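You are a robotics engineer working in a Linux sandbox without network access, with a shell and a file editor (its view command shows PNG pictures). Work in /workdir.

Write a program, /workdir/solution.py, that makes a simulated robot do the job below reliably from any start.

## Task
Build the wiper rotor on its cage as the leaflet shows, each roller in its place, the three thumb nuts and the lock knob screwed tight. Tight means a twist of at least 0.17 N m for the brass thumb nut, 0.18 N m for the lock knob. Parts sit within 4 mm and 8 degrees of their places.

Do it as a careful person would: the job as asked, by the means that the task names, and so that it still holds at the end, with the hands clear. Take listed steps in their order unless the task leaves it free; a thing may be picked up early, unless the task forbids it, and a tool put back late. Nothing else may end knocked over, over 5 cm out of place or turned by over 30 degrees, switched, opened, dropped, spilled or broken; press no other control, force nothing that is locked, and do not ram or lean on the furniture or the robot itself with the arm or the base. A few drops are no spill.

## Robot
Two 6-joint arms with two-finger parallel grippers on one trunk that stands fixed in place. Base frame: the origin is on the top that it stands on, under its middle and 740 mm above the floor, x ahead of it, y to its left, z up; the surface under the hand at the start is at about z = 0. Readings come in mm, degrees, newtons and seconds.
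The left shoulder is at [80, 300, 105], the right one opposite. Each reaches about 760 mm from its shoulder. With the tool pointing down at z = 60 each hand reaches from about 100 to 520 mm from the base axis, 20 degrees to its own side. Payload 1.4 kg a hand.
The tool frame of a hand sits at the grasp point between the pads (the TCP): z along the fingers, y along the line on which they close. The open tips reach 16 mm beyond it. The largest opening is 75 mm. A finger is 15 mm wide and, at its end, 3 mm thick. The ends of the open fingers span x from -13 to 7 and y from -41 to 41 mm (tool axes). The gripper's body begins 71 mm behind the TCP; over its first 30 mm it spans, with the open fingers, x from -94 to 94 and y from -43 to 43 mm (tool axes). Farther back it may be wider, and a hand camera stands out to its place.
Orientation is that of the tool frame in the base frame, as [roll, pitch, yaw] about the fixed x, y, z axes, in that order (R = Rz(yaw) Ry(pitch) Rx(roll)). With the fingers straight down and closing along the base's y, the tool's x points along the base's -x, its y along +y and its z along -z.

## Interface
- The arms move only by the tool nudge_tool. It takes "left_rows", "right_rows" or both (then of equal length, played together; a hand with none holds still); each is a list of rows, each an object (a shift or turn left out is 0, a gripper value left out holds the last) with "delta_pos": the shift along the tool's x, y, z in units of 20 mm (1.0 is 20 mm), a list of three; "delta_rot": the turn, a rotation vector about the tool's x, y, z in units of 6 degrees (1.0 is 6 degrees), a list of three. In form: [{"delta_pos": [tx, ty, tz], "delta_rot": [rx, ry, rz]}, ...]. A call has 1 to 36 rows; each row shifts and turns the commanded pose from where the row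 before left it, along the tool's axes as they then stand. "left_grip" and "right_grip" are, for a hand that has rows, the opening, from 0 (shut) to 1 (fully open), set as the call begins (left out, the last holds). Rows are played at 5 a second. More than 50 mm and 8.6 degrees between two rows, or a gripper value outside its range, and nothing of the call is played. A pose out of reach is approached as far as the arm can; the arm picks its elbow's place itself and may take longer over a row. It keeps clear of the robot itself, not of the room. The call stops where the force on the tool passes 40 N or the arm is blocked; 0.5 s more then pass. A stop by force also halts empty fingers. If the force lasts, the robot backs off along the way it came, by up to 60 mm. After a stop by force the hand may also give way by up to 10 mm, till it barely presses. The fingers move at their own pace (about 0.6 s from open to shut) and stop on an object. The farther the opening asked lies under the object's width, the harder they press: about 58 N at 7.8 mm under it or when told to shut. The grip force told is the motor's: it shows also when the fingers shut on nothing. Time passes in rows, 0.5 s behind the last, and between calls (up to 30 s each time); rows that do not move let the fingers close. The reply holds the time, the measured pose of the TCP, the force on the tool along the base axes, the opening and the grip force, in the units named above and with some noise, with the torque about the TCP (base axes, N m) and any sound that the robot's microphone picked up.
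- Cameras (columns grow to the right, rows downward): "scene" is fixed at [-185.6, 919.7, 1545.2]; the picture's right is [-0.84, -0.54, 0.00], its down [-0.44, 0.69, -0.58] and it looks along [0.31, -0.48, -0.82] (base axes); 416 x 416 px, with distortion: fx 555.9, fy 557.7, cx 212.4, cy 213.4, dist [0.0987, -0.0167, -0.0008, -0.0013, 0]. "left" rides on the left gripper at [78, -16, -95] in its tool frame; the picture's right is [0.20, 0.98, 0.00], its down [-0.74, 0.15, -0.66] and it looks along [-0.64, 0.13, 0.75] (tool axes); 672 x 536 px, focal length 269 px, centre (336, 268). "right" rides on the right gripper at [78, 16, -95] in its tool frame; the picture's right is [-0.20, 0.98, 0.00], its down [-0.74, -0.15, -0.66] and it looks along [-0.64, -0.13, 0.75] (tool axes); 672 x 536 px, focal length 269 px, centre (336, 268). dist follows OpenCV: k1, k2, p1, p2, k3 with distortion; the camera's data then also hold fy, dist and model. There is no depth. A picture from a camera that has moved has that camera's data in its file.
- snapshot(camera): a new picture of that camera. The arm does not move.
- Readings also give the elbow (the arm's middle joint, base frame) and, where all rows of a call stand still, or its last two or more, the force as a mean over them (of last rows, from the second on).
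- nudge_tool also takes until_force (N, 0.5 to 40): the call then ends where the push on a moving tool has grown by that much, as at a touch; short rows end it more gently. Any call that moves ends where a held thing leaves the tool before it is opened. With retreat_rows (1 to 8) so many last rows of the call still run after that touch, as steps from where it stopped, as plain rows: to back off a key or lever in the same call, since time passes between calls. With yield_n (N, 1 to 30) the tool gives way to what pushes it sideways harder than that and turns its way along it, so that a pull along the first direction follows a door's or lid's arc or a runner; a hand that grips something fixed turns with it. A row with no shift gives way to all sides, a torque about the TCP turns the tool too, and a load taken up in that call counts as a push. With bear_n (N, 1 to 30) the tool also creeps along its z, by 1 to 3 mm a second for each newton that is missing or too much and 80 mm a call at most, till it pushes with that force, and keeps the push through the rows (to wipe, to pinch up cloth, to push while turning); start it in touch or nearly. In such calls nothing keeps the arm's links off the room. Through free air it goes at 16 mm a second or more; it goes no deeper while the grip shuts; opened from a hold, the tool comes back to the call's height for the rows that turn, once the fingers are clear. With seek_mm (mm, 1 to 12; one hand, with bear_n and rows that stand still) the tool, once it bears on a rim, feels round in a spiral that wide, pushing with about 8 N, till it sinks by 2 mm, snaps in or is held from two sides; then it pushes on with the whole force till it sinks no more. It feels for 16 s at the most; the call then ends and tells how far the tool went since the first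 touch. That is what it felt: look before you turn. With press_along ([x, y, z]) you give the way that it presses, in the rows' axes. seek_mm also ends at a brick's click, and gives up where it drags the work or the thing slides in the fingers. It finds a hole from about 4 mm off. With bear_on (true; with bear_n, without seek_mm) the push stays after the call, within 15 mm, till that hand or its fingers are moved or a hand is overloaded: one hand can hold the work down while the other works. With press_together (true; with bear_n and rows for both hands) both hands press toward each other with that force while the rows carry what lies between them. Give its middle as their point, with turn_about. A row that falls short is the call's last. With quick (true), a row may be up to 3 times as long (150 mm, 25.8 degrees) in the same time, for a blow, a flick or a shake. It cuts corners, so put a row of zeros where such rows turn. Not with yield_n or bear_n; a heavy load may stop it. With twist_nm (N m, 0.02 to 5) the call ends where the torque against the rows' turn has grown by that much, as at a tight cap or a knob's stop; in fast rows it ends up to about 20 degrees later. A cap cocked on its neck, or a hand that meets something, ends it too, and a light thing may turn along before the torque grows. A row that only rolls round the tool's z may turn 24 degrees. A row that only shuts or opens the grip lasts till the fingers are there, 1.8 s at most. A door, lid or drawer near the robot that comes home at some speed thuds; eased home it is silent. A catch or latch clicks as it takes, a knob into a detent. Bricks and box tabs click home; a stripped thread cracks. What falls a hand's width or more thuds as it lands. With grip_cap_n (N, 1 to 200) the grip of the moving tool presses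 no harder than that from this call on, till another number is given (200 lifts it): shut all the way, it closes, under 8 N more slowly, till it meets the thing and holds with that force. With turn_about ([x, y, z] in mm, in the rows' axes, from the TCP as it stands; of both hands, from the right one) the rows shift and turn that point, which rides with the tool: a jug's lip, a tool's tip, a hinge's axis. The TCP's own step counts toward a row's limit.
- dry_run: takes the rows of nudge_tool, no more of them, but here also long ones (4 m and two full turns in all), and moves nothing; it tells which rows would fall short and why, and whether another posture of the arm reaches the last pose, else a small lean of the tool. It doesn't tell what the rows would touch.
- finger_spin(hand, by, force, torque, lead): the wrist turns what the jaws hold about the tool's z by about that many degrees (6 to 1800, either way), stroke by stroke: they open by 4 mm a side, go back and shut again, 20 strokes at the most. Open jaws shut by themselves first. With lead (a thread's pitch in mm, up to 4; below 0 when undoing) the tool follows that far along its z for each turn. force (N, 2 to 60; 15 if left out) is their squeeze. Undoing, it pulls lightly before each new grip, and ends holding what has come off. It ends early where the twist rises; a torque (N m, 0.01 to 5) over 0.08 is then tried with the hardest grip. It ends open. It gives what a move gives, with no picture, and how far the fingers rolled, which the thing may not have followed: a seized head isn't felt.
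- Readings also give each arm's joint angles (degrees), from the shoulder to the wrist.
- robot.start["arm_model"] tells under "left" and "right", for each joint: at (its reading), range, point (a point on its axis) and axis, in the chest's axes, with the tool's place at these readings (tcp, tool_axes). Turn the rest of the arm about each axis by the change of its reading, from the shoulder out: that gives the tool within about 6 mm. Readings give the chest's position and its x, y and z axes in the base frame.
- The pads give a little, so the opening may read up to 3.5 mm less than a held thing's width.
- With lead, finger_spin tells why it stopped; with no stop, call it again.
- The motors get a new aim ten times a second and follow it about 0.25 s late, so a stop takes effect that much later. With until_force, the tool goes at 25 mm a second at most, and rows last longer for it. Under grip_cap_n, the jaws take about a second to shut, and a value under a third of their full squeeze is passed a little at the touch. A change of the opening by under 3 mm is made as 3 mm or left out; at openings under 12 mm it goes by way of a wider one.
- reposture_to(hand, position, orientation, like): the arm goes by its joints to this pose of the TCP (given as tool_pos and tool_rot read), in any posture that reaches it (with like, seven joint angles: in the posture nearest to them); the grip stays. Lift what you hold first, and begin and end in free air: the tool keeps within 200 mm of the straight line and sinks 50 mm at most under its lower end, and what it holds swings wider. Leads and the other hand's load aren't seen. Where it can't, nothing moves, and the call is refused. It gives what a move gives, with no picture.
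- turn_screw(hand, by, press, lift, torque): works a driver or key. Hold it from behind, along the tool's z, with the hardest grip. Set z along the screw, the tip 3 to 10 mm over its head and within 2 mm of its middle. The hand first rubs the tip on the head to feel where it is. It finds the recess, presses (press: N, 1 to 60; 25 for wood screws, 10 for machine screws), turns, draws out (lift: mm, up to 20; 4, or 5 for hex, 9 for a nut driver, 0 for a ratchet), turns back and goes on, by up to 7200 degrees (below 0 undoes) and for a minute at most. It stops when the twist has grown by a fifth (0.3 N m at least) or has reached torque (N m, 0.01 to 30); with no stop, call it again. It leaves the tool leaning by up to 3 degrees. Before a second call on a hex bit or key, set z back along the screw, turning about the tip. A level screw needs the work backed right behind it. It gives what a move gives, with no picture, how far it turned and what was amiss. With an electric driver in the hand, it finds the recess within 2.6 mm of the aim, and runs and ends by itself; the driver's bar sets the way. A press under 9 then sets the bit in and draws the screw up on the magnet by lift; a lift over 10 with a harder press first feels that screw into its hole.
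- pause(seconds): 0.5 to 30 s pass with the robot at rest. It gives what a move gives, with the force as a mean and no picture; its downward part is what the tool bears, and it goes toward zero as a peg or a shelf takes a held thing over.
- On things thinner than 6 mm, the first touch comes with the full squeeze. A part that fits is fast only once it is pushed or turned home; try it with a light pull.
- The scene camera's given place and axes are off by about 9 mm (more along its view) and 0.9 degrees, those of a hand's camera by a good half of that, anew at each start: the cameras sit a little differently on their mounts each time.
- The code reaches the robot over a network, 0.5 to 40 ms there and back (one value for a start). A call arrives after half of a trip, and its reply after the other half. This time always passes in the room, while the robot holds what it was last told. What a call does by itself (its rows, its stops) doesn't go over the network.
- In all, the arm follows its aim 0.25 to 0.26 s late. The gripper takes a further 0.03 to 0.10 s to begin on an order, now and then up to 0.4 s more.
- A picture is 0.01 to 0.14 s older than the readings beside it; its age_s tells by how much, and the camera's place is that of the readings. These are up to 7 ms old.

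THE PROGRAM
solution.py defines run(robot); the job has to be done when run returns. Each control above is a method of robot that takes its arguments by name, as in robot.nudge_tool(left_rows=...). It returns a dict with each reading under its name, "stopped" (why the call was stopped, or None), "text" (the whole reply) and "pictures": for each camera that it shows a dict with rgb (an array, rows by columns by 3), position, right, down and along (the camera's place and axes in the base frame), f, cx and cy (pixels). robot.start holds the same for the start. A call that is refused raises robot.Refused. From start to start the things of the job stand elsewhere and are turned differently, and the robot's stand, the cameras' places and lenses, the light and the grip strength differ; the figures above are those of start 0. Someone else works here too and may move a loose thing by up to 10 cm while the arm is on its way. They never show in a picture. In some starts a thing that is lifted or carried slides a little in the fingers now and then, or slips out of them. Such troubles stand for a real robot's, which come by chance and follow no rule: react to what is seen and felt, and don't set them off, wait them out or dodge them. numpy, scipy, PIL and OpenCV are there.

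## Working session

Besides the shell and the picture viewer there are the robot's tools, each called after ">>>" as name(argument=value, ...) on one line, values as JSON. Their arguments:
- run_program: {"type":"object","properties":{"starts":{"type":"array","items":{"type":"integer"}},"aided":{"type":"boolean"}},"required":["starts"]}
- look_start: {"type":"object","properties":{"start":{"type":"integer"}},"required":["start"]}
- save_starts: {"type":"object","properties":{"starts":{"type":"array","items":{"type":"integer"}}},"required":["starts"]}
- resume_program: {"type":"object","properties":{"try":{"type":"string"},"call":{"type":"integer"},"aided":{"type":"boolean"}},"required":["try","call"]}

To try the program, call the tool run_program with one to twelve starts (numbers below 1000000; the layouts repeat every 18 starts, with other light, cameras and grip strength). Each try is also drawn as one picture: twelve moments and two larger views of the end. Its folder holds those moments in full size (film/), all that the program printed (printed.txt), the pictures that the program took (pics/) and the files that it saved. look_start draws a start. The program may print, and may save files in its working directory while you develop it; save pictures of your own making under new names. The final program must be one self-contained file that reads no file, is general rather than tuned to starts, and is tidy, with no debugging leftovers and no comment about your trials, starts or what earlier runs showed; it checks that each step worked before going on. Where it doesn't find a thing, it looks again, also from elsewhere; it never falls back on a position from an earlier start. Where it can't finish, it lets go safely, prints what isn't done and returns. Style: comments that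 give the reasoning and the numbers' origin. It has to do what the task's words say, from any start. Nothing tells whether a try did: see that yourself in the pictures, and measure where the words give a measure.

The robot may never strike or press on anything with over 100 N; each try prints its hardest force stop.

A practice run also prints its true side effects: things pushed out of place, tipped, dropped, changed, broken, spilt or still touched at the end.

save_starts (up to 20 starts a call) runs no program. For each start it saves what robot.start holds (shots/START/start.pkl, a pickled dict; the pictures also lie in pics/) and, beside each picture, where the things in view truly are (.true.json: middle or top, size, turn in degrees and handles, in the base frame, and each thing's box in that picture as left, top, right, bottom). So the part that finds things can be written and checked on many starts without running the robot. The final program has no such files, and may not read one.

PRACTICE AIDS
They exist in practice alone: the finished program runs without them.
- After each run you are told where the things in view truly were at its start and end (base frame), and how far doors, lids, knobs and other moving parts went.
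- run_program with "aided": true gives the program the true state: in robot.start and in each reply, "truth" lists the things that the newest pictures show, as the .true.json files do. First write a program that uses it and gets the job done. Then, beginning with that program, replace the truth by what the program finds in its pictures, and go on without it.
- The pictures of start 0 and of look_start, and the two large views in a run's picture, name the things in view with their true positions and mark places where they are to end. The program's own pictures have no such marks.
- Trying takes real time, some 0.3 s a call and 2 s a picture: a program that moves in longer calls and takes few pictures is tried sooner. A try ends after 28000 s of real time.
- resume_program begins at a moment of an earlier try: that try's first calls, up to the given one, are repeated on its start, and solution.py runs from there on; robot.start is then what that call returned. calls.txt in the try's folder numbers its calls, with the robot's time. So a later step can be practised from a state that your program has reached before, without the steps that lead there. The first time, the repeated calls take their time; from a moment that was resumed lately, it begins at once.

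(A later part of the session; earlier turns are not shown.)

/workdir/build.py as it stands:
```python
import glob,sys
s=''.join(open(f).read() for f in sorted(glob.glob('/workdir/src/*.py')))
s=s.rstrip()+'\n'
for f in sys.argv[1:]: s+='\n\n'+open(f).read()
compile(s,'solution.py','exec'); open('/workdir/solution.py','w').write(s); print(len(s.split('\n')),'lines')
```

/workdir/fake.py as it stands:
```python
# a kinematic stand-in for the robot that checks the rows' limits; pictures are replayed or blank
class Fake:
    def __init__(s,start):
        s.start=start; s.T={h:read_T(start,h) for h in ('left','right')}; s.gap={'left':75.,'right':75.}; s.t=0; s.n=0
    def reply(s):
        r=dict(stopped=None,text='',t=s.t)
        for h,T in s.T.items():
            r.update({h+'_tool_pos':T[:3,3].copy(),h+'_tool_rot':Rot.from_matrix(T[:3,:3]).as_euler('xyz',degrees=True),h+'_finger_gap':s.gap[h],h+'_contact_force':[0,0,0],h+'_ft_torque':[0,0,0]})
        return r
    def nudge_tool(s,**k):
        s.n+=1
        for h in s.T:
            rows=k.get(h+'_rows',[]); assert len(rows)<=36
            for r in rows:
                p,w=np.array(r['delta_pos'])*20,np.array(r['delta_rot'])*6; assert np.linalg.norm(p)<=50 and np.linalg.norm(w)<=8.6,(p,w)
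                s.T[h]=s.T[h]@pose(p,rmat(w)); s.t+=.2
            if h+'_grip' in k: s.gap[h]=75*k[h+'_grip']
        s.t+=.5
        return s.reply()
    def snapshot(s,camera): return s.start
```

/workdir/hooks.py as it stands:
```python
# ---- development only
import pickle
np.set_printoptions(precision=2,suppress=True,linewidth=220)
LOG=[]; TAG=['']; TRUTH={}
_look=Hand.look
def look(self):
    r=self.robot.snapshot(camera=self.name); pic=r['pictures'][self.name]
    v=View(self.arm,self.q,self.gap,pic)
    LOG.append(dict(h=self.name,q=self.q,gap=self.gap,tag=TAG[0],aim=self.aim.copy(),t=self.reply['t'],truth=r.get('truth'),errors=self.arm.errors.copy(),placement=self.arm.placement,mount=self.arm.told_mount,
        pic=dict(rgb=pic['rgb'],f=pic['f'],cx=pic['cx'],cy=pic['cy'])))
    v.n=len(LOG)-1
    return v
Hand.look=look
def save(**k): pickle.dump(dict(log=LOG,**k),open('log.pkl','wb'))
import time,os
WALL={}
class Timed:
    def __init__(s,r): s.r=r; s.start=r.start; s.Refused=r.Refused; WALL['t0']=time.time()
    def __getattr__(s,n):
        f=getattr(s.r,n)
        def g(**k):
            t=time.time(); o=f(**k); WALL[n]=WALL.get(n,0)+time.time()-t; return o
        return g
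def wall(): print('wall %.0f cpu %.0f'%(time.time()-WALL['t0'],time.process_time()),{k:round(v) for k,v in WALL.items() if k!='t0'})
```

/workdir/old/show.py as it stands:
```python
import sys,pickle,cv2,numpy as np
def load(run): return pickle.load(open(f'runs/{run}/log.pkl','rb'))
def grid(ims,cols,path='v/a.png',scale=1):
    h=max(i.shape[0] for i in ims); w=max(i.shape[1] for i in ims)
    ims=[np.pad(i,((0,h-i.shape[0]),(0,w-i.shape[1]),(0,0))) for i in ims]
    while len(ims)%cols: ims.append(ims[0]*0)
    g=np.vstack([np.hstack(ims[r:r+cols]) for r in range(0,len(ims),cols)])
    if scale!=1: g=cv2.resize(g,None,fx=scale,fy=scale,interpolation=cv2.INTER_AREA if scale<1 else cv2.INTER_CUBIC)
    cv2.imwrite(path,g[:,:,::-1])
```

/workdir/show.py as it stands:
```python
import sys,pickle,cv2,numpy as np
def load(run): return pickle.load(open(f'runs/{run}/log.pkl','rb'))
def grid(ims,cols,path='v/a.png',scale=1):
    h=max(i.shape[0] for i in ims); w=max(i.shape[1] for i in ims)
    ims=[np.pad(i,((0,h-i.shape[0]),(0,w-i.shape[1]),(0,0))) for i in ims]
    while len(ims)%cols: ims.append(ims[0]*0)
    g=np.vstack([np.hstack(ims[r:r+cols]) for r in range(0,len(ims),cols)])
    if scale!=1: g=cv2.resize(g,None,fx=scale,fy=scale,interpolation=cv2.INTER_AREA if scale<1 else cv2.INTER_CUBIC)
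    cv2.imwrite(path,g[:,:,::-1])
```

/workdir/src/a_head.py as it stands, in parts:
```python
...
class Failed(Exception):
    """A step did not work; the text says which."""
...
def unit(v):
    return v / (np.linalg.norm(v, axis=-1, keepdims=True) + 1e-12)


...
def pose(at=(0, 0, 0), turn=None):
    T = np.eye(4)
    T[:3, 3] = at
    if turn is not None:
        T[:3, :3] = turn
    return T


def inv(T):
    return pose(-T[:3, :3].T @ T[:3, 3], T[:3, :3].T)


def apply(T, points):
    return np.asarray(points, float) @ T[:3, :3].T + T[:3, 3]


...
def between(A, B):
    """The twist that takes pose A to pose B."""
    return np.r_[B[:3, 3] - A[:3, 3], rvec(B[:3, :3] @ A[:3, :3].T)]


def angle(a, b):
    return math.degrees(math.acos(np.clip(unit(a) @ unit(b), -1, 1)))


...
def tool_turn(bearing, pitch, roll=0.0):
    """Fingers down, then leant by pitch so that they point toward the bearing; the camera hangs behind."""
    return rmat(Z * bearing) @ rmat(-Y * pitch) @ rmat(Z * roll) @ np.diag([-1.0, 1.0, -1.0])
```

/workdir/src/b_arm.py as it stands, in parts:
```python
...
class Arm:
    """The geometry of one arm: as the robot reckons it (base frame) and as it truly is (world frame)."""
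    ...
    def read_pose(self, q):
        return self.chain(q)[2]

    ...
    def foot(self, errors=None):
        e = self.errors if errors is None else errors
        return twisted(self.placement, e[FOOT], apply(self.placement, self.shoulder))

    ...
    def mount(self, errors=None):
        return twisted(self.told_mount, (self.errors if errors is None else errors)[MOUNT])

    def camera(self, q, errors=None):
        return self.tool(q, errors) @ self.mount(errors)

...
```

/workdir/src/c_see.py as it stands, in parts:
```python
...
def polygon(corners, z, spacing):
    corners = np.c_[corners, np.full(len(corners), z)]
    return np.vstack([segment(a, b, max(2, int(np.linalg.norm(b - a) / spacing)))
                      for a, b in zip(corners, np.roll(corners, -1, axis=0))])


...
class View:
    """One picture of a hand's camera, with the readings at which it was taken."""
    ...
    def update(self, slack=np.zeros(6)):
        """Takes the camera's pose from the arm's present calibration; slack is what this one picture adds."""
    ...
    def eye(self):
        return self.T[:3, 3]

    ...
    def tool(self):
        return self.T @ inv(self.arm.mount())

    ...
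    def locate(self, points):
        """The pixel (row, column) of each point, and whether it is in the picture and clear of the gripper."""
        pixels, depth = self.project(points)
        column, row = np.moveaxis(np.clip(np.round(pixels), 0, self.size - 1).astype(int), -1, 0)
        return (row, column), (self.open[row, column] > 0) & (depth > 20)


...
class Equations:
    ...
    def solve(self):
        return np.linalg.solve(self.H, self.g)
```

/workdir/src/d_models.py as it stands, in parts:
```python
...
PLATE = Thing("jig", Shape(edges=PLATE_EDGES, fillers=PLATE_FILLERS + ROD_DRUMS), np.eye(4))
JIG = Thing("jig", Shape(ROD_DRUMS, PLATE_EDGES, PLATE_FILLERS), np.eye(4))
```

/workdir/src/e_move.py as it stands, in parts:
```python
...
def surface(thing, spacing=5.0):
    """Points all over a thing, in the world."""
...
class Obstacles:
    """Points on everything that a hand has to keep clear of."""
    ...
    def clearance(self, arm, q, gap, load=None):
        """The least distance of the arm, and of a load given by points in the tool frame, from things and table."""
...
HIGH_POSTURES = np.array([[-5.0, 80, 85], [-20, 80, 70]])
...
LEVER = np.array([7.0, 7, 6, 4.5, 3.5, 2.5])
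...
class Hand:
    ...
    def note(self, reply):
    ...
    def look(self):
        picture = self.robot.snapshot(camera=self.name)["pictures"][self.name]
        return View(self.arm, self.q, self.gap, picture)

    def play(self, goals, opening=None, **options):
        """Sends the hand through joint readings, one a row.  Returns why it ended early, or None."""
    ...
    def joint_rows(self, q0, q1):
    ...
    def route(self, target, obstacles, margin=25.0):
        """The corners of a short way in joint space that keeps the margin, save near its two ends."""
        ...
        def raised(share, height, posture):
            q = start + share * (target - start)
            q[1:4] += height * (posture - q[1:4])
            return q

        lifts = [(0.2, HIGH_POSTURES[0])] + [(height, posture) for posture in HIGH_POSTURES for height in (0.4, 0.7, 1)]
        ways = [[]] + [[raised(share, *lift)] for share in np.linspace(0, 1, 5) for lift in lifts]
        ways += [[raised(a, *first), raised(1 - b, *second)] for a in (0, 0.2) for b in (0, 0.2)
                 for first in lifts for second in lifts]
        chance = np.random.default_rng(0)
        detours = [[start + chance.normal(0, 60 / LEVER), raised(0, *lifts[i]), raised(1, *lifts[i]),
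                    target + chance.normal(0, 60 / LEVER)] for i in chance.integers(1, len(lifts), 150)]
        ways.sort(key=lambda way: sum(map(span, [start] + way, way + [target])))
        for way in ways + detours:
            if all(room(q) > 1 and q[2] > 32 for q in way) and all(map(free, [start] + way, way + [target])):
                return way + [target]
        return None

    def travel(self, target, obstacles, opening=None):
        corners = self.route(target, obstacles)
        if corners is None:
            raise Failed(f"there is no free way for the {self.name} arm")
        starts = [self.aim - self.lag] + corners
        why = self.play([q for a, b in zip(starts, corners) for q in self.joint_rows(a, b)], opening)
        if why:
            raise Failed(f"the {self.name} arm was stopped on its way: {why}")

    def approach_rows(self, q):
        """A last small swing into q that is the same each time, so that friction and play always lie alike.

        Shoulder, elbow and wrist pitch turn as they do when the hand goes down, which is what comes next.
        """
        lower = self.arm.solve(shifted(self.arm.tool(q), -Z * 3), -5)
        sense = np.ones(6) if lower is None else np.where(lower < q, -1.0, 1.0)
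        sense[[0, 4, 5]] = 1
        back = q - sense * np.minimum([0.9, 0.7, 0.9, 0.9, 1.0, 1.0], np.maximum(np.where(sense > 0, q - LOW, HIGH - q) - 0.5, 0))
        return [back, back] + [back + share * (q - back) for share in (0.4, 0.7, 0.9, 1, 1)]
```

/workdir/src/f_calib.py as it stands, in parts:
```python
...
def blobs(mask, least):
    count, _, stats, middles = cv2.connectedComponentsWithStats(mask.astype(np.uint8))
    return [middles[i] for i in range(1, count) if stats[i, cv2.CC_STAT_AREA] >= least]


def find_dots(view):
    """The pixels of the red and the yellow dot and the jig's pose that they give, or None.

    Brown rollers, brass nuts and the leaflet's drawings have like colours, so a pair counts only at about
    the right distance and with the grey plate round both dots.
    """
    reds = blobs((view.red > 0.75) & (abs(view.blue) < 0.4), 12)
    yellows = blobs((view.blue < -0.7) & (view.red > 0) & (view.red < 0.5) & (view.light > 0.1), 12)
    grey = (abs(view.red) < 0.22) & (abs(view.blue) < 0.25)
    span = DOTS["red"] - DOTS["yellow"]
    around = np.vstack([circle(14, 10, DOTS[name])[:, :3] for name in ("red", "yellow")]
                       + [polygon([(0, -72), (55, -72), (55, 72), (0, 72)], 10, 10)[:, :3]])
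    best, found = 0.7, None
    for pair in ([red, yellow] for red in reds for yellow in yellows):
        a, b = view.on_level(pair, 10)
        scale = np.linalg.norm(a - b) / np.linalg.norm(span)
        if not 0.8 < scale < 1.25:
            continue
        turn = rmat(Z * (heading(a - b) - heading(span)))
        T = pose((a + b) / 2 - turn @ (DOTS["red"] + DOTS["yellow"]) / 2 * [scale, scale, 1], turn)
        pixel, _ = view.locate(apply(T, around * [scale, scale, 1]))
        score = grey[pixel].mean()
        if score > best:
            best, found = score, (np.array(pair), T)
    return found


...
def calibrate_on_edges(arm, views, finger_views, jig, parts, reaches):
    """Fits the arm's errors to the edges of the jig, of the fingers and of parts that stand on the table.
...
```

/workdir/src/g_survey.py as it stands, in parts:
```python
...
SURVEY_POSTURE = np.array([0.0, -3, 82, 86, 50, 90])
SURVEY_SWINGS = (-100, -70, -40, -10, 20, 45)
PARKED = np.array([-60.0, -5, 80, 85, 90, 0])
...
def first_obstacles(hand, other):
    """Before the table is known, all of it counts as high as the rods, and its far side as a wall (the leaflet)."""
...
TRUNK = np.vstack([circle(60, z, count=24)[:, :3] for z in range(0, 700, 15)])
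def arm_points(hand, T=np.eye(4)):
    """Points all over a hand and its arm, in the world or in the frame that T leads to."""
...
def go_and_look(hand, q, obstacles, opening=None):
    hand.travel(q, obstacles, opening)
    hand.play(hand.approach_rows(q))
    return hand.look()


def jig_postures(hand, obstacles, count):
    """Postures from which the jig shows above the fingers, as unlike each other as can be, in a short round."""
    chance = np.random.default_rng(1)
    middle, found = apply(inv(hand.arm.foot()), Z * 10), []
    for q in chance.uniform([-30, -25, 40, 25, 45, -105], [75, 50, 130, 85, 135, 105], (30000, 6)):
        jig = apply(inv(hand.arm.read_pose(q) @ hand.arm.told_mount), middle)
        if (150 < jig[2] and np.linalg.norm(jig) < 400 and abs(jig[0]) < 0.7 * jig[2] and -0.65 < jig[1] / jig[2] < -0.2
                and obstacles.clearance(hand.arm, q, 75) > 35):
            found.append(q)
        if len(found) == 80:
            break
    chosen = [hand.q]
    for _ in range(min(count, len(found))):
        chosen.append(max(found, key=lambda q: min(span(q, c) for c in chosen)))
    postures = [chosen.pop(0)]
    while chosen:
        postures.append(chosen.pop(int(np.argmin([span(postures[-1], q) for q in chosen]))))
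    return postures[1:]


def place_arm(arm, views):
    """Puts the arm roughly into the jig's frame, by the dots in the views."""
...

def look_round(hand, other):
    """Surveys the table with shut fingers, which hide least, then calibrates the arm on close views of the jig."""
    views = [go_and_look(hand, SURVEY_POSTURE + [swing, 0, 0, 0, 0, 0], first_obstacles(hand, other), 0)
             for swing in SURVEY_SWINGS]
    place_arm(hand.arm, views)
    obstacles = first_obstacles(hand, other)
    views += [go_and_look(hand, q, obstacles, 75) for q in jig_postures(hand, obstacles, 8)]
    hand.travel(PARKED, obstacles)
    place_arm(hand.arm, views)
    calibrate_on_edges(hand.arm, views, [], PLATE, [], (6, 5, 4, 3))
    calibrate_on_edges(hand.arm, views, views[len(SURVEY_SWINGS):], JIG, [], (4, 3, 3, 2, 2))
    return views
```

```bash
cd /workdir; export OMP_NUM_THREADS=1; cat >> dev.py <<'EOF'
def runlog(run): return pickle.load(open(f'/workdir/runs/{run}/log.pkl','rb'))
def replay(run,tags=None,fresh=False):
    "views of a run, per hand, with arms as last logged (or uncalibrated)"
    L=runlog(run)['log']; arms={}; V={'left':[],'right':[]}
    for l in L:
        A=arms[l['h']]=Arm(1 if l['h']=='left' else -1,l['mount'])
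        if not fresh: A.errors,A.placement=l['errors'].copy(),l['placement']
    for n,l in enumerate(L):
        if tags is None or l['tag'] in tags:
            v=View(arms[l['h']],l['q'],l['gap'],l['pic']); v.n=n; v.tag=l['tag']; v.truth=l['truth']; V[l['h']].append(v)
    return arms,V
EOF
cat > t1.py <<'EOF'
exec(open('dev.py').read())
ims=[]
for s in (1,8):
    A,V=replay(f'008_start{s}',fresh=True)
    ims+=[v.rgb.astype(np.uint8)[:420] for v in V['left'][3:6]]
    for v in V['left'][3:6]: print(len(blobs((v.red > 0.75) & (abs(v.blue) < 0.4), 12)),len(blobs((v.blue < -0.7) & (v.red > 0) & (v.red < 0.5) & (v.light > 0.1), 12)),v.mat)
grid(ims,3,scale=.75)
EOF
python3 t1.py
```

```text
0 1 [ 96.33 130.85 107.53]
0 3 [ 88.53 121.76  99.75]
0 1 [ 89.85 123.37 101.05]
0 2 [ 69.63 101.04  86.89]
0 3 [ 72.72 106.3   91.23]
0 3 [ 74.2  108.4   93.02]
```

View /workdir/v/a.png

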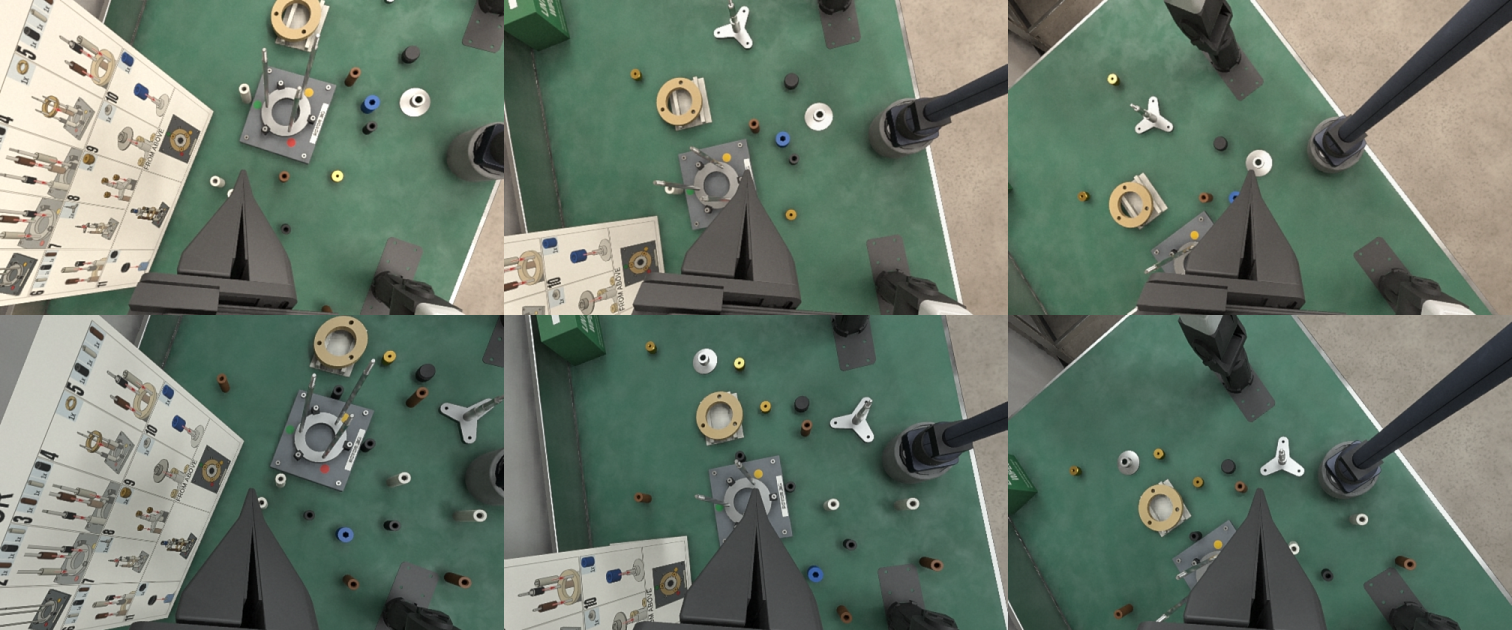

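```bash
cd /workdir; export OMP_NUM_THREADS=1; cat > t1.py <<'EOF'
exec(open('dev.py').read())
def ch(c): c=np.asarray(c)+4; return np.array([np.log(c[0]/c[1]),np.log(c[2]/c[1]),np.log(c[1]/118)])
for run in ['007_start0','007_start15','007_start17']+[f'008_start{s}' for s in (1,2,3,4,5,6,7,8)]:
    A,V=replay(run,('round',),fresh=True)
    for h in V:
        if not V[h]: continue
        G=np.array([ch(np.median(v.rgb[470:530,230:440].reshape(-1,3),0)) for v in V[h]]); M=np.array([ch(v.mat-4) for v in V[h]]); D=[]
        for v in V[h]:
            v.red=v.red*1; r0=v.red; v.red=np.where(r0>.5,r0+.25,r0); d=find_dots(v)
            if d:
                px=np.round(d[0]).astype(int); c=[ch(v.rgb[y-1:y+2,x-1:x+2].mean((0,1))) for x,y in px]
                pl=v.rgb[v.locate(apply(d[1],polygon([(0,-72),(55,-72),(55,72),(0,72)],10,10)[:,:3]))[0]]
                D.append(np.r_[c[0][:2],c[1][:2],ch(np.median(pl,0))])
        print(run[4:],h[0],'grip',np.median(G,0),G.std(0)[:2],'mat',np.median(M,0),M.std(0),len(D),np.median(D,0) if D else '')
EOF
python3 t1.py
```

```text
start0 l grip [ 0.02 -0.05 -0.62] [0.01 0.02] mat [-0.34 -0.19  0.07] [0.01 0.   0.04] 8 [ 1.1  -0.13  0.19 -1.1  -0.03 -0.02  0.06]
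start0 r grip [ 0.04 -0.09 -0.7 ] [0.01 0.02] mat [-0.32 -0.23  0.13] [0.01 0.   0.06] 11 [ 1.18 -0.17  0.21 -1.33  0.01 -0.04  0.1 ]
start15 l grip [ 0.04 -0.07 -0.98] [0.01 0.02] mat [-0.33 -0.21 -0.19] [0.01 0.   0.05] 11 [ 1.11 -0.15  0.23 -1.08 -0.01 -0.03 -0.29]
start15 r grip [ 0.02 -0.06 -0.9 ] [0.01 0.01] mat [-0.35 -0.21 -0.12] [0.01 0.   0.03] 5 [ 1.17 -0.14  0.22 -1.33 -0.02 -0.02 -0.22]
start17 l grip [ 0.05 -0.06 -0.75] [0.02 0.02] mat [-0.3  -0.2  -0.11] [0.01 0.01 0.05] 3 [ 1.17 -0.13  0.23 -0.98 -0.01 -0.03 -0.13]
start17 r grip [ 0.02 -0.02 -0.75] [0.01 0.02] mat [-0.35 -0.16 -0.07] [0.01 0.01 0.07] 10 [ 1.11 -0.09  0.22 -1.11 -0.03  0.02 -0.1 ]
start1 l grip [ 0.04 -0.06 -0.41] [0.04 0.01] mat [-0.31 -0.2   0.04] [0.01 0.   0.03] 1 [ 0.93 -0.09  0.21 -0.92  0.   -0.01  0.13]
start2 l grip [ 0.11 -0.1  -0.76] [0.01 0.03] mat [-0.25 -0.25 -0.08] [0.01 0.   0.05] 7 [ 1.14 -0.17  0.27 -0.91  0.06 -0.06 -0.07]
start2 r grip [ 0.04 -0.07 -0.82] [0.01 0.01] mat [-0.32 -0.23  0.02] [0.01 0.   0.05] 11 [ 1.14 -0.16  0.23 -1.17  0.   -0.03 -0.01]
start3 l grip [ 0.01 -0.04 -0.79] [0.01 0.03] mat [-0.34 -0.17  0.01] [0.01 0.01 0.05] 8 [ 1.11 -0.1   0.2  -1.12 -0.03  0.01 -0.02]
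start3 r grip [-0.03  0.   -0.61] [0.01 0.01] mat [-0.4  -0.15  0.04] [0.01 0.   0.07] 10 [ 1.08 -0.08  0.16 -1.19 -0.07  0.04  0.04]
start4 l grip [-0.05  0.02 -0.69] [0.01 0.02] mat [-0.4  -0.12  0.02] [0.01 0.   0.06] 10 [ 1.05 -0.05  0.14 -1.03 -0.08  0.06  0.02]
start4 r grip [ 0.07 -0.04 -0.75] [0.01 0.01] mat [-0.31 -0.18  0.03] [0.01 0.   0.06] 9 [ 1.17 -0.11  0.24 -1.14  0.02  0.01  0.05]
start5 l grip [ 0.06 -0.05 -0.9 ] [0.02 0.03] mat [-0.3  -0.19 -0.08] [0.01 0.01 0.07] 8 [ 1.11 -0.11  0.24 -1.05  0.   -0.01 -0.18]
start5 r grip [ 0.09 -0.03 -1.08] [0.01 0.01] mat [-0.3  -0.2  -0.26] [0.01 0.01 0.05] 12 [ 1.24 -0.14  0.28 -1.36  0.03 -0.01 -0.31]
start6 l grip [ 0.05 -0.03 -1.2 ] [0.02 0.03] mat [-0.33 -0.18 -0.46] [0.01 0.   0.06] 11 [ 1.1  -0.09  0.24 -1.12  0.    0.01 -0.47]
start6 r grip [ 0.04 -0.06 -0.89] [0.03 0.04] mat [-0.33 -0.19 -0.14] [0.01 0.   0.07] 10 [ 1.15 -0.14  0.24 -1.22 -0.01 -0.01 -0.13]
start7 l grip [ 0.02 -0.03 -0.8 ] [0.01 0.02] mat [-0.34 -0.17 -0.04] [0.01 0.01 0.07] 9 [ 1.09 -0.1   0.2  -0.89 -0.03  0.01 -0.01]
start8 l grip [-0.02  0.   -0.76] [0.01 0.01] mat [-0.38 -0.15 -0.17] [0.   0.   0.04] 1 [ 0.83 -0.04  0.17 -0.83 -0.06  0.03 -0.1 ]
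```

```bash
cd /workdir; export OMP_NUM_THREADS=1
sed -i 's/^MAT_COLOUR = .*/MAT_COLOUR = np.array([83, 118, 100], np.float32)/' src/c_see.py
sed -i 's/reds = blobs((view.red > 0.75) & (abs(view.blue) < 0.4), 12)/reds = blobs((view.red > 0.6) \& (abs(view.blue) < 0.3), 8)/; s/yellows = blobs((view.blue < -0.7) & (view.red > 0) & (view.red < 0.5) & (view.light > 0.1), 12)/yellows = blobs((view.blue < -0.55) \& (view.red > 0.05) \& (view.red < 0.45) \& (view.light > 0.05), 8)/; s/grey = (abs(view.red) < 0.22) & (abs(view.blue) < 0.25)/grey = (abs(view.red) < 0.17) \& (abs(view.blue) < 0.2)/' src/f_calib.py
cat > t1.py <<'EOF'
exec(open('dev.py').read()); exec(open('fake.py').read())
for run in ['007_start0','007_start15','007_start17']+[f'008_start{s}' for s in (1,2,3,4,5,6,7,8)]:
    A,V=replay(run,('round',),fresh=True); print(run,*[''.join('x' if find_dots(v) else '.' for v in V[h]) for h in V])
A,V=replay('008_start7')
R=Fake(pickle.load(open('shots/7/start.pkl','rb'))); L,Rr=Hand(R,'left'),Hand(R,'right'); L.arm=A['left']; Rr.q=PARKED; L.q=V['left'][5].q
ob=first_obstacles(L,Rr); P=jig_postures(L,ob,8); print(np.array(P),len(V['left']),V['left'][-1].q,L.arm.errors)
for a,b in zip(P,P[1:]+[PARKED]):
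    L.aim=a; t=time.time(); r=L.route(b,ob); print(r and len(r),'%.1f'%(time.time()-t),np.array([ob.clearance(L.arm,q,75) for q in np.linspace(a,b,8)]))
for p in HIGH_POSTURES: print([round(ob.clearance(L.arm,np.r_[s,p,90,0],75)) for s in (-60,0,30,50,70)],L.arm.tool(np.r_[0,p,90,0])[2,3])
EOF
python3 t1.py
```

```text
007_start0 ...xxxxxxxx.xx .xxx..xxxxxxxx
007_start15 xxx...xxxxxxxx ....xxxxx
007_start17 ....xxxx. xxx...xxxxxxxx
008_start1 ..xx.. 
008_start2 ...xxxxxxxxx .xxx..xxxxxxxx
008_start3 ...x..xxxxxxxx ..xxx.xxxxxxxx
008_start4 ...xxxxxxxxxxx ..xx..xxxxxxxx
008_start5 ..xx..xxxx.xxx ..xxxxxxxxxxxx
008_start6 ..xxxxxxxxxx.x ..xx..xxxxxxxx
008_start7 ....xxxxxxxxx 
008_start8 ...x.. 
[[  49.6     2.41   77.21   70.55   61.52    0.27]
 [  61.19   11.29   72.51   52.93   85.17  -99.93]
 [  45.24   27.59   45.76   70.08   70.32  -88.02]
 [  73.31   22.92   52.23   75.43  129.53  -47.12]
 [  53.57   26.78   40.39   72.97   83.66   72.11]
 [  63.26   12.46   69.78   58.07  118.62  104.09]
 [  67.49  -10.73   98.72   40.71  116.56   99.28]
 [  71.27  -13.    108.26   25.21  106.77 -104.53]] 13 [ 67.21 -10.55  98.19  41.18 116.18  98.88] [-5.47 -0.55  0.63 -0.05 -0.02  0.15 -0.   -0.38 -0.29  0.01  0.34 -0.44  0.    0.03  0.06  0.4   1.    0.5  -0.12  0.02 -0.32 -0.02 -0.02  0.02]
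1 0.0 [36.52 35.48 41.23 31.8  31.28 33.92 39.66 49.25]
1 0.0 [49.25 49.02 47.79 45.19 45.1  42.68 41.18 40.4 ]
1 0.0 [40.4  37.55 36.05 40.87 44.35 48.99 54.92 39.42]
1 0.0 [39.42 47.58 37.4  40.91 50.7  44.13 51.44 76.1 ]
1 0.0 [76.1  62.12 55.46 53.35 48.81 47.86 43.27 44.14]
1 0.0 [44.14 46.65 49.12 50.43 51.37 52.26 48.26 38.27]
None 0.6 [38.27 22.76 20.13 32.12 29.98 33.18 51.01 51.77]
2 0.2 [51.77 50.7  38.91 28.73 24.83 27.66 34.24 44.22]
[44, 45, 44, 44, 36] 250.121715892714
[99, 99, 99, 99, 35] 340.25607378085755
```

```bash
cd /workdir; export OMP_NUM_THREADS=1
python3 - <<'EOF'
s=open('src/e_move.py').read()
a=s.index("        chance = np.random.default_rng(0)"); b=s.index("        for way in ways + detours:")
s=s[:a]+'''        ways.sort(key=lambda way: sum(map(span, [start] + way, way + [target])))
        # Where none of these will do, ways by chance may: over one corner, or out, up, over and in again.
        chance = np.random.default_rng(0)
        detours = [[raised(chance.random(), *lifts[i]) + chance.normal(0, 100 / LEVER)] for i in chance.integers(0, 7, 200)]
        detours += [[start + chance.normal(0, 40 / LEVER), raised(0.1, *lifts[i]), raised(0.9, *lifts[i]),
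                     target + chance.normal(0, 40 / LEVER)] for i in chance.integers(1, 7, 300)]
'''+s[b:]
open('src/e_move.py','w').write(s)
EOF
cat > t1.py <<'EOF'
exec(open('dev.py').read())
def calibrated(run):
    A,V=replay(run,('round',),fresh=True)
    for h in V:
        place_arm(A[h],V[h]); calibrate_on_edges(A[h],V[h],[],PLATE,[],(6,5,4,3)); calibrate_on_edges(A[h],V[h],V[h][6:],JIG,[],(4,3,3,2,2))
    return A,V
A,V=calibrated('008_start4'); views=V['left']+V['right']
CELL=3.; o=apply(A['left'].foot(),[-90,-780,0])[:2]; N=(290,520)
levels=np.array([4,11,18,27,37,50,65,85,110,140,175,210,250,290])
def warp(v,img,z):
    K=np.array([[v.f,0,v.centre[0]],[0,v.f,v.centre[1]],[0,0,1]]); B=inv(v.T)
    H=K@np.c_[B[:3,1]*CELL,B[:3,0]*CELL,apply(B,[o[0],o[1],z])]
    out=cv2.warpPerspective(img,H,N[::-1],flags=cv2.INTER_NEAREST|cv2.WARP_INVERSE_MAP)
    depth=H[2,0]*np.arange(N[1])+H[2,1]*np.arange(N[0])[:,None]+H[2,2]
    return out*(depth>30)
t=time.time()
E=np.zeros((len(levels),)+N,np.uint8); S=E.copy()
for v in views:
    mat=(abs(v.red+.35)<.13)&(abs(v.blue+.16)<.12)&(v.light>-.9)&(v.light<.5)
    img=(v.open*(1+cv2.erode(mat.astype(np.uint8),np.ones((2,2),np.uint8)))).astype(np.uint8)
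    for i,z in enumerate(levels):
        w=warp(v,img,z); E[i]+=w==2; S[i]+=w>0
print(time.time()-t)
occ=(E<=S//8); hgt=np.cumprod(occ,0).sum(0)
im=cv2.applyColorMap((hgt*18).astype(np.uint8),cv2.COLORMAP_TURBO)[:,:,::-1].copy(); im[hgt==0]=np.clip(S[0][hgt==0].astype(int)*18,0,255)[:,None]
grid([im[::-1,::-1]],1,scale=2.6)
EOF
python3 t1.py
```

```text
0.31837892532348633
```

View /workdir/v/a.png

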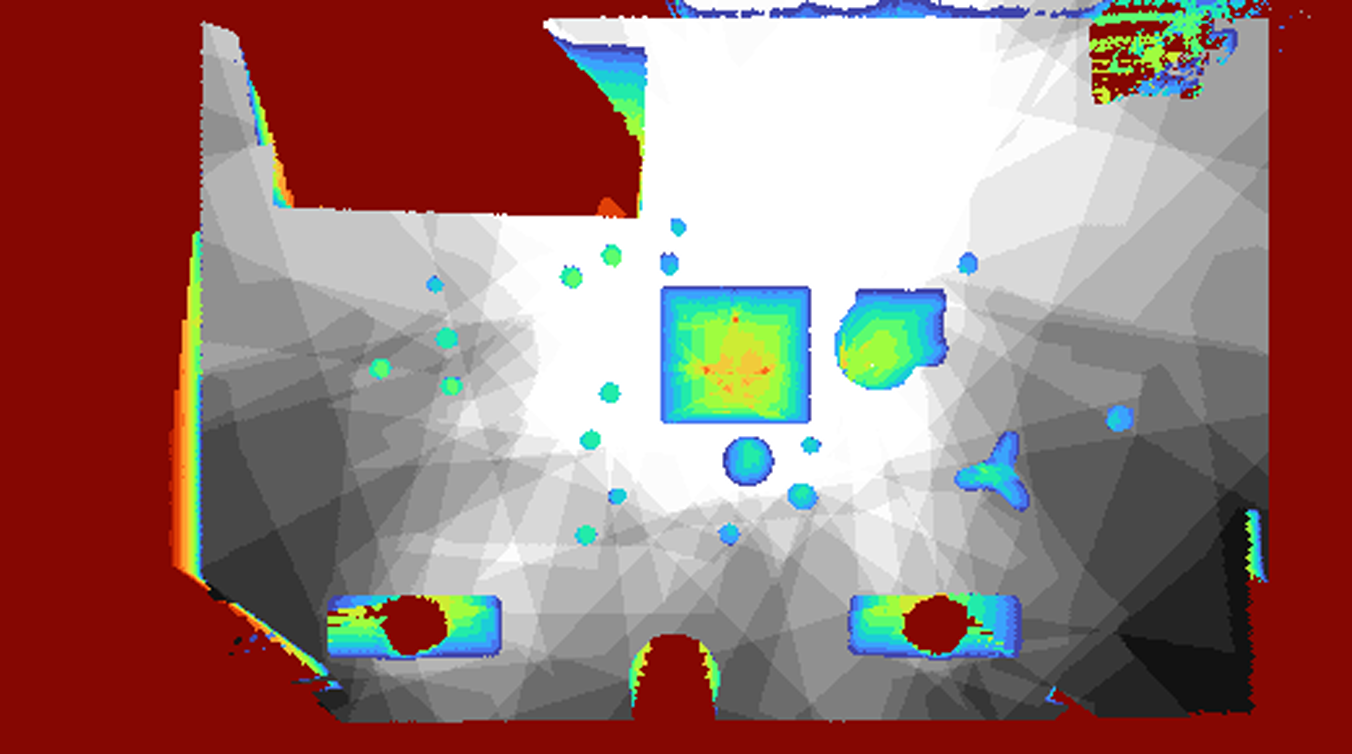

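```bash
cd /workdir; export OMP_NUM_THREADS=1
python3 - <<'EOF'
s=open('src/g_survey.py').read()
s=s.replace("SURVEY_SWINGS = (-100, -70, -40, -10, 20, 45)","SURVEY_SWINGS = np.arange(-125, 44, 28)")
s=s.replace("[75, 50, 130, 85, 135, 105]","[66, 50, 130, 85, 135, 105]")
a=s.index('def look_round')
s=s[:a]+'''def look_round(hand, other):
    """Surveys the table with shut fingers, which hide least, then calibrates the arm on close views of the jig."""
    views, obstacles = [], first_obstacles(hand, other)
    for swings in (SURVEY_SWINGS, SURVEY_SWINGS[:1:-1] - 14):
        views += [go_and_look(hand, SURVEY_POSTURE + [swing, 0, 0, 0, 0, 0], obstacles, 0) for swing in swings]
        if any(map(find_dots, views)):
            break
    place_arm(hand.arm, views)
    obstacles = first_obstacles(hand, other)
    close = [go_and_look(hand, q, obstacles, 75) for q in jig_postures(hand, obstacles, 8) if hand.route(q, obstacles)]
    views += close
    hand.travel(PARKED, obstacles)
    place_arm(hand.arm, views)
    calibrate_on_edges(hand.arm, views, [], PLATE, [], (6, 5, 4, 3))
    calibrate_on_edges(hand.arm, views, close, JIG, [], (4, 3, 3, 2, 2))
    return views


class Relief:
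    """How high things may stand on a patch of the table: wherever a picture shows the mat, its line of sight is empty."""

    CELL = 3.0
    LEVELS = np.array([4, 11, 18, 27, 37, 50, 65, 85, 110, 140, 175, 210, 250, 290])

    def __init__(self, views, low, high):
        self.x, self.y = np.mgrid[low[0]:high[0]:self.CELL, low[1]:high[1]:self.CELL]
        seen, empty = np.zeros((2, len(self.LEVELS)) + self.x.shape, np.uint8)
        for view in views:
            mat = (abs(view.red + 0.35) < 0.13) & (abs(view.blue + 0.16) < 0.12) & (view.light > -0.9) & (view.light < 0.5)
            marks = view.open * (1 + cv2.erode(mat.astype(np.uint8), np.ones((2, 2), np.uint8)))
            for level, z in enumerate(self.LEVELS):
                here = self.from_above(view, marks, z)
                seen[level] += here > 0
                empty[level] += here == 2
        # Shiny parts mirror the mat now and then, so of many pictures a few may disagree.
        self.layers = np.cumprod(empty <= seen // 8, axis=0).sum(axis=0)
        self.height = np.r_[0, self.LEVELS[1:], 330][self.layers]
        self.seen = seen[0]

    def from_above(self, view, image, z):
        lens = np.array([[view.f, 0, view.centre[0]], [0, view.f, view.centre[1]], [0, 0, 1]])
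        back = inv(view.T)
        H = lens @ np.c_[back[:3, 1] * self.CELL, back[:3, 0] * self.CELL, apply(back, [self.x[0, 0], self.y[0, 0], z])]
        depth = H[2, 0] * np.arange(self.x.shape[1]) + H[2, 1] * np.arange(self.x.shape[0])[:, None] + H[2, 2]
        return cv2.warpPerspective(image, H, self.x.shape[::-1], flags=cv2.INTER_NEAREST | cv2.WARP_INVERSE_MAP) * (depth > 30)

    def near(self, at, radius):
        return np.hypot(self.x - at[0], self.y - at[1]) < radius

    def within(self, T, x, y):
        """The cells in a rectangle of the frame T."""
        local = apply(inv(T), np.dstack([self.x, self.y, 0 * self.x]))
        return (local[..., 0] > x[0]) & (local[..., 0] < x[1]) & (local[..., 1] > y[0]) & (local[..., 1] < y[1])

    def points(self, height):
        """Points on the tops and the walls of a map of heights."""
        height = ndimage.maximum_filter(height, 2)[::2, ::2]
        x, y, lowest = self.x[::2, ::2], self.y[::2, ::2], ndimage.minimum_filter(height, 3)
        points = [np.c_[x[height > 0], y[height > 0], height[height > 0]]]
        for z in range(3, 330, 7):
            wall = (lowest < z) & (z < height)
            points.append(np.c_[x[wall], y[wall], np.full(wall.sum(), z)])
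        return np.vstack(points)


'''
open('src/g_survey.py','w').write(s)
s=open('src/e_move.py').read()
s=s.replace('''        return [back, back] + [back + share * (q - back) for share in (0.4, 0.7, 0.9, 1, 1)]
''','''        return sense, [back, back] + [back + share * (q - back) for share in (0.4, 0.7, 0.9, 1, 1)]

    def settle(self, q, rows=()):
        """Plays the rows, then swings into q.  Returns the twist by which the tool missed it."""
        sense, swing = self.approach_rows(q)
        # Coming in like that, each joint stays about a third of a degree short of its command.
        self.lag = 0.33 * sense
        why = self.play(list(rows) + swing)
        if why:
            raise Failed(f"the {self.name} arm was stopped: {why}")
        # What is left over is mostly a drift of the command; booking it so takes it out of the next move.
        self.aim = self.q + self.lag
        return between(self.tool, self.arm.tool(q))
''')
s=s.replace('''    def travel(self, target, obstacles, opening=None):
        corners = self.route(target, obstacles)
        if corners is None:
            raise Failed(f"there is no free way for the {self.name} arm")
        starts = [self.aim - self.lag] + corners
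        why = self.play([q for a, b in zip(starts, corners) for q in self.joint_rows(a, b)], opening)
        if why:
            raise Failed(f"the {self.name} arm was stopped on its way: {why}")
''','''    def travel(self, target, obstacles, opening=None):
        corners = self.route(target, obstacles)
        if corners is None:
            raise Failed(f"there is no free way for the {self.name} arm")
        starts = [self.aim - self.lag] + corners
        return self.settle(target, [q for a, b in zip(starts, corners) for q in self.joint_rows(a, b)], opening)
''').replace("def settle(self, q, rows=()):","def settle(self, q, rows=(), opening=None):").replace("why = self.play(list(rows) + swing)","why = self.play(list(rows) + swing, opening)")
s=s.replace('''        self.lag = 0.33 * sense
        why''','''        self.lag = 0.33 * sense
        why''')
open('src/e_move.py','w').write(s)
s=open('src/g_survey.py').read()
s=s.replace("    hand.play(hand.approach_rows(q))\n","")
open('src/g_survey.py','w').write(s)
EOF
cat >> dev.py <<'EOF'
def calibrated(run):
    f=f'/workdir/v/cal_{run}.pkl'; A,V=replay(run,('round',),fresh=True)
    if os.path.exists(f):
        for h,(e,p,sl) in pickle.load(open(f,'rb')).items():
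            A[h].errors,A[h].placement=e,p
            for v,s in zip(V[h],sl): v.update(s)
        return A,V
    for h in V:
        place_arm(A[h],V[h]); calibrate_on_edges(A[h],V[h],[],PLATE,[],(6,5,4,3)); calibrate_on_edges(A[h],V[h],[v for v in V[h] if v.gap>70],JIG,[],(4,3,3,2,2))
    pickle.dump({h:(A[h].errors,A[h].placement,[v.slack for v in V[h]]) for h in V},open(f,'wb'))
    return A,V
def truths(run):
    "every thing that the run's pictures showed, by first sighting"
    out=[]
    for l in runlog(run)['log']:
        for t in l['truth'] or []:
            if not any(t['name']==o['name'] and np.linalg.norm(np.subtract(t['centre'],o['centre']))<8 for o in out): out.append(t)
    return out
def embed(obj,path='/workdir/state.py'):
    import base64,zlib
    open(path,'w').write('import base64,zlib,pickle\nSTATE=pickle.loads(zlib.decompress(base64.b64decode("%s")))\n'%base64.b64encode(zlib.compress(pickle.dumps(obj))).decode())
EOF
cat > t1.py <<'EOF'
exec(open('dev.py').read())
A,V=calibrated('007_start0'); views=V['left']+V['right']; F=A['left'].foot()
R=Relief(views,apply(F,[-90,-780,0]),apply(F,[780,780,0])); h=R.height.copy(); h[(R.x<100)&(h>85)]=85
for a in A.values(): h[R.within(a.foot(),(15,105),(a.side*300-110,a.side*300+110))]=20
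h[R.within(np.eye(4),(-85,80),(-90,90))]=19
P=np.vstack([R.points(h),surface(JIG)]); print(P.shape)
embed(dict(arms={h:(a.errors,a.placement) for h,a in A.items()},P=P.astype(np.float16),truth=truths('007_start0')))
print([(t['name'],t['centre'],t['size']) for t in truths('007_start0') if 'roller' not in t['name']])
EOF
python3 t1.py; sed -n '78,84p' runs/007_start0/calls.txt
cat > exp.py <<'EOF'
def run(robot):
    robot=Timed(robot)
    L,R=Hand(robot,'left'),Hand(robot,'right')
    for h in (L,R): h.arm.errors,h.arm.placement=STATE['arms'][h.name]
    try:
        h=R; ob=Obstacles([STATE['P'].astype(float),apply(R.arm.foot(),TRUNK),arm_points(L)]); rng=np.random.default_rng(0)
        for name,at,D in (('spider',(312,-516,35),135),('ring',(394,-294,15),150),('disc',(163,-189,7),105),('nut',(188,-98,7),100),('knob',(219,-341,8),100),('coupling',(492,-68,10),100)):
            TAG[0]=name; c=np.array(at,float)-[375,-70,0]; found=[]
            for i in range(6000):
                T=pose((0,0,0),tool_turn(rng.uniform(-180,180),rng.uniform(-25,45),rng.uniform(-40,40)))
                T[:3,3]=c-apply(T@h.arm.mount(),unit(np.array([rng.uniform(-.3,.3),rng.uniform(-.7,-.3),1]))*D*rng.uniform(1,1.25))
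                q=h.arm.solve(T)
                if q is not None and ob.clearance(h.arm,q,75)>22: found.append((q,unit(h.arm.camera(q)[:3,3]-c)))
                if len(found)>40: break
            if not found: print('none',name); continue
            ch=[max(found,key=lambda f:f[1][2])]
            for i in range(3): ch.append(max(found,key=lambda f:min(angle(f[1],g[1]) for g in ch)))
            for q,d in ch:
                if h.route(q,ob): print(name,d,h.travel(q,ob,75)); h.look()
        q=np.array([-20,8,68,76,95,10.]); h.travel(q,ob)
        def rep(name,rows,n):
            E=[]
            for i in range(n): h.note(robot.nudge_tool(right_rows=rows)); E.append(between(h.arm.read_pose(q),h.arm.read_pose(h.q)))
            print(name); print(np.array(E).T[:,::max(1,n//5)])
        a=lambda p,w=(0,0,0):{'delta_pos':list(p),'delta_rot':list(w)}
        rep('exact',[a((.3,.3,.3)),{},a((-.3,-.3,-.3)),{},{}],10)
        rep('rounded',[a((.304,.304,.304)),{},a((-.152,-.152,-.152)),a((-.152,-.152,-.152)),{}]*1+[a((.1549,.1549,.1549)),a((.1549,.1549,.1549)),a((-.3098,-.3098,-.3098)),{}],10)
        rep('turn',[a((0,0,0),(.3,.2,.1)),{},a((0,0,0),(-.3,-.2,-.1)),{},{}],10)
        for i in range(8): print(h.settle(q))
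    finally: save(); wall()
EOF
python3 build.py hooks.py state.py exp.py
```

```text
(57613, 3)
[('guide ring', [394.0, -294.0, 15.0], [100.0, 100.0, 8.0]), ('drive spider', [312.0, -516.0, 37.0], [89.0, 79.0, 73.0]), ('spreader disc', [163.0, -189.0, 7.0], [56.0, 56.0, 13.0]), ('hex coupling', [492.0, -68.0, 10.0], [24.0, 28.0, 20.0]), ('brass thumb nut', [578.0, -365.0, 7.0], [22.0, 22.0, 14.0])]
78 144.3 s snapshot
79 148.5 s nudge_tool
80 150.4 s nudge_tool
81 150.4 s snapshot
82 155.4 s nudge_tool
83 157.3 s nudge_tool
84 157.3 s snapshot
1019 lines
```

>>> resume_program(try="runs/007_start0", call=4, aided=true)

```text
start 0: the program crashed; ended at 12 s after 0 calls; force stops 0; side effects: none; picture: runs/009_start0/film.png
truly, at the start (base frame, mm): long roller middle [256.0, 218.0, 21.0], turned 140.0 degrees; short roller middle [345.0, 316.0, 11.0], turned 153.0 degrees; medium roller middle [330.0, 409.0, 16.0], turned 103.0 degrees; short roller middle [213.0, -44.0, 11.0], turned 20.0 degrees; long roller middle [301.0, 263.0, 21.0], turned -12.0 degrees; medium roller middle [132.0, 189.0, 16.0], turned 154.0 degrees; guide ring middle [394.0, -294.0, 15.0], turned -66.0 degrees; medium roller middle [231.0, 34.0, 16.0], turned 15.0 degrees; short roller middle [461.0, 159.0, 11.0], turned 16.0 degrees; medium roller middle [264.0, -26.0, 16.0], turned -12.0 degrees; short roller middle [461.0, 39.0, 11.0], turned 15.0 degrees; long roller middle [400.0, 37.0, 21.0], turned -132.0 degrees; drive spider middle [312.0, -516.0, 37.0], turned 174.0 degrees; spreader disc middle [163.0, -189.0, 7.0], turned -171.0 degrees; hex coupling middle [492.0, -68.0, 10.0], turned 35.0 degrees; brass thumb nut middle [578.0, -365.0, 7.0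], turned 165.0 degrees
truly, at the end (base frame, mm): short roller middle [345.0, 316.0, 11.0], turned 153.0 degrees; medium roller middle [330.0, 409.0, 16.0], turned 103.0 degrees; short roller middle [213.0, -44.0, 11.0], turned 20.0 degrees; guide ring middle [394.0, -294.0, 15.0], turned -66.0 degrees; medium roller middle [231.0, 34.0, 16.0], turned 15.0 degrees; long roller middle [311.0, 134.0, 21.0], turned 160.0 degrees; short roller middle [461.0, 159.0, 11.0], turned 16.0 degrees; medium roller middle [264.0, -26.0, 16.0], turned -12.0 degrees; short roller middle [461.0, 39.0, 11.0], turned 15.0 degrees; long roller middle [400.0, 37.0, 21.0], turned -132.0 degrees; drive spider middle [312.0, -516.0, 37.0], turned 174.0 degrees; spreader disc middle [163.0, -189.0, 7.0], turned -171.0 degrees; hex coupling middle [492.0, -68.0, 10.0], turned 35.0 degrees; brass thumb nut middle [578.0, -365.0, 7.0], turned 165.0 degrees; brass thumb nut middle [151.0, -309.0, 7.0], turned 162.0 degrees; brass thumb nut middle [188.0, -98.0, 7.0], turned -1.0 degrees
Traceback (most recent call last):
  File "solution.py", line 991, in run
    L,R=Hand(robot,'left'),Hand(robot,'right')
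        ~~~~^^^^^^^^^^^^^^
  File "solution.py", line 555, in __init__
    picture = start["pictures"][name]
              ~~~~~~~~~~~~~~~~~^^^^^^
KeyError: 'left'
```

```bash
cd /workdir; export OMP_NUM_THREADS=1
python3 - <<'EOF'
s=open('hooks.py').read()
s=s.replace("s.Refused=r.Refused; WALL['t0']=time.time()","""s.Refused=r.Refused; WALL['t0']=time.time(); s.n=0
    def fake(s):
        s.start=dict(s.start,pictures={h:dict(position=np.zeros(3),right=X,down=Y,along=Z) for h in ('left','right')}); return s""")
s=s.replace("t=time.time(); o=f(**k);","t=time.time(); o=f(**k); s.n+=1;")
open('hooks.py','w').write(s)
s=open('t1.py').read().replace("(a.errors,a.placement)","(a.errors,a.placement,a.told_mount)"); open('t1.py','w').write(s)
s=open('exp.py').read().replace("robot=Timed(robot)","robot=Timed(robot).fake()").replace("h.arm.errors,h.arm.placement=","h.arm.errors,h.arm.placement,h.arm.told_mount="); open('exp.py','w').write(s)
EOF
python3 t1.py >/dev/null; python3 build.py hooks.py state.py exp.py
```

```text
1021 lines
```

>>> resume_program(try="runs/007_start0", call=4, aided=true)

```text
start 0: the program crashed; ended at 68 s after 19 calls; force stops 0; side effects: none; picture: runs/010_start0/film.png
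truly, at the start (base frame, mm): long roller middle [256.0, 218.0, 21.0], turned 140.0 degrees; short roller middle [345.0, 316.0, 11.0], turned 153.0 degrees; medium roller middle [330.0, 409.0, 16.0], turned 103.0 degrees; short roller middle [213.0, -44.0, 11.0], turned 20.0 degrees; long roller middle [301.0, 263.0, 21.0], turned -12.0 degrees; medium roller middle [132.0, 189.0, 16.0], turned 154.0 degrees; guide ring middle [394.0, -294.0, 15.0], turned -66.0 degrees; medium roller middle [231.0, 34.0, 16.0], turned 15.0 degrees; short roller middle [461.0, 159.0, 11.0], turned 16.0 degrees; medium roller middle [264.0, -26.0, 16.0], turned -12.0 degrees; short roller middle [461.0, 39.0, 11.0], turned 15.0 degrees; long roller middle [400.0, 37.0, 21.0], turned -132.0 degrees; drive spider middle [312.0, -516.0, 37.0], turned 174.0 degrees; spreader disc middle [163.0, -189.0, 7.0], turned -171.0 degrees; hex coupling middle [492.0, -68.0, 10.0], turned 35.0 degrees; brass thumb nut middle [578.0, -365.0, 7.0], turned 165.0 degrees
truly, at the end (base frame, mm): long roller middle [256.0, 218.0, 21.0], turned 140.0 degrees; short roller middle [345.0, 316.0, 11.0], turned 153.0 degrees; medium roller middle [330.0, 409.0, 16.0], turned 103.0 degrees; short roller middle [213.0, -44.0, 11.0], turned 20.0 degrees; medium roller middle [132.0, 189.0, 16.0], turned 154.0 degrees; guide ring middle [394.0, -294.0, 15.0], turned -66.0 degrees; medium roller middle [231.0, 34.0, 16.0], turned 15.0 degrees; long roller middle [311.0, 134.0, 21.0], turned 160.0 degrees; short roller middle [461.0, 159.0, 11.0], turned 16.0 degrees; medium roller middle [264.0, -26.0, 16.0], turned -12.0 degrees; short roller middle [461.0, 39.0, 11.0], turned 15.0 degrees; long roller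 middle [400.0, 37.0, 21.0], turned -132.0 degrees; drive spider middle [312.0, -516.0, 37.0], turned 174.0 degrees; spreader disc middle [163.0, -189.0, 7.0], turned -171.0 degrees; hex coupling middle [492.0, -68.0, 10.0], turned 35.0 degrees; brass thumb nut middle [578.0, -365.0, 7.0], turned 165.0 degrees
spider [ 0.01 -0.05  1.  ] [ 1.14 -0.17  1.05 -0.09 -0.21  0.49]
spider [0.3  0.84 0.45] [ 0.11 -1.27 -0.74 -0.02  0.03  0.05]
spider [-0.75  0.4   0.53] [-0.75  0.83  1.67  0.04 -0.12 -0.16]
spider [-0.4  -0.52  0.75] [ 1.05  0.03 -2.06 -0.08  0.24  0.09]
ring [-0.08 -0.05  1.  ] [ 0.89 -0.46  0.94 -0.   -0.23 -0.06]
ring [-0.78 -0.39  0.49] [-0.38  0.2  -0.29  0.09  0.24 -0.1 ]
ring [-0.01  0.6   0.8 ] [-0.84  0.33 -0.88 -0.18  0.05  0.24]
ring [-0.42 -0.37  0.83] [ 0.04  0.03  0.96 -0.07 -0.02 -0.29]
disc [0.07 0.26 0.96] [-0.07  0.12 -0.88  0.28 -0.24  0.2 ]
wall 72 cpu 7 {'nudge_tool': 51, 'snapshot': 15}
Traceback (most recent call last):
  File "solution.py", line 1009, in run
    if h.route(q,ob): print(name,d,h.travel(q,ob,75)); h.look()
                                   ~~~~~~~~^^^^^^^^^
  File "solution.py", line 688, in travel
    return self.settle(target, [q for a, b in zip(starts, corners) for q in self.joint_rows(a, b)], opening)
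           ~~~~~~~~~~~^^^^^^^^^^^^^^^^^^^^^^^^^^^^^^^^^^^^^^^^^^^^^^^^^^^^^^^^^^^^^^^^^^^^^^^^^^^^^^^^^^^^^^
  File "solution.py", line 708, in settle
    raise Failed(f"the {self.name} arm was stopped: {why}")
<run_path>.Failed: the right arm was stopped: right hand out of reach, approached as far as the arm can: row 19 (row 19: the arm would meet the robot's body; short by 5.0 mm and 8.0 degrees)
```

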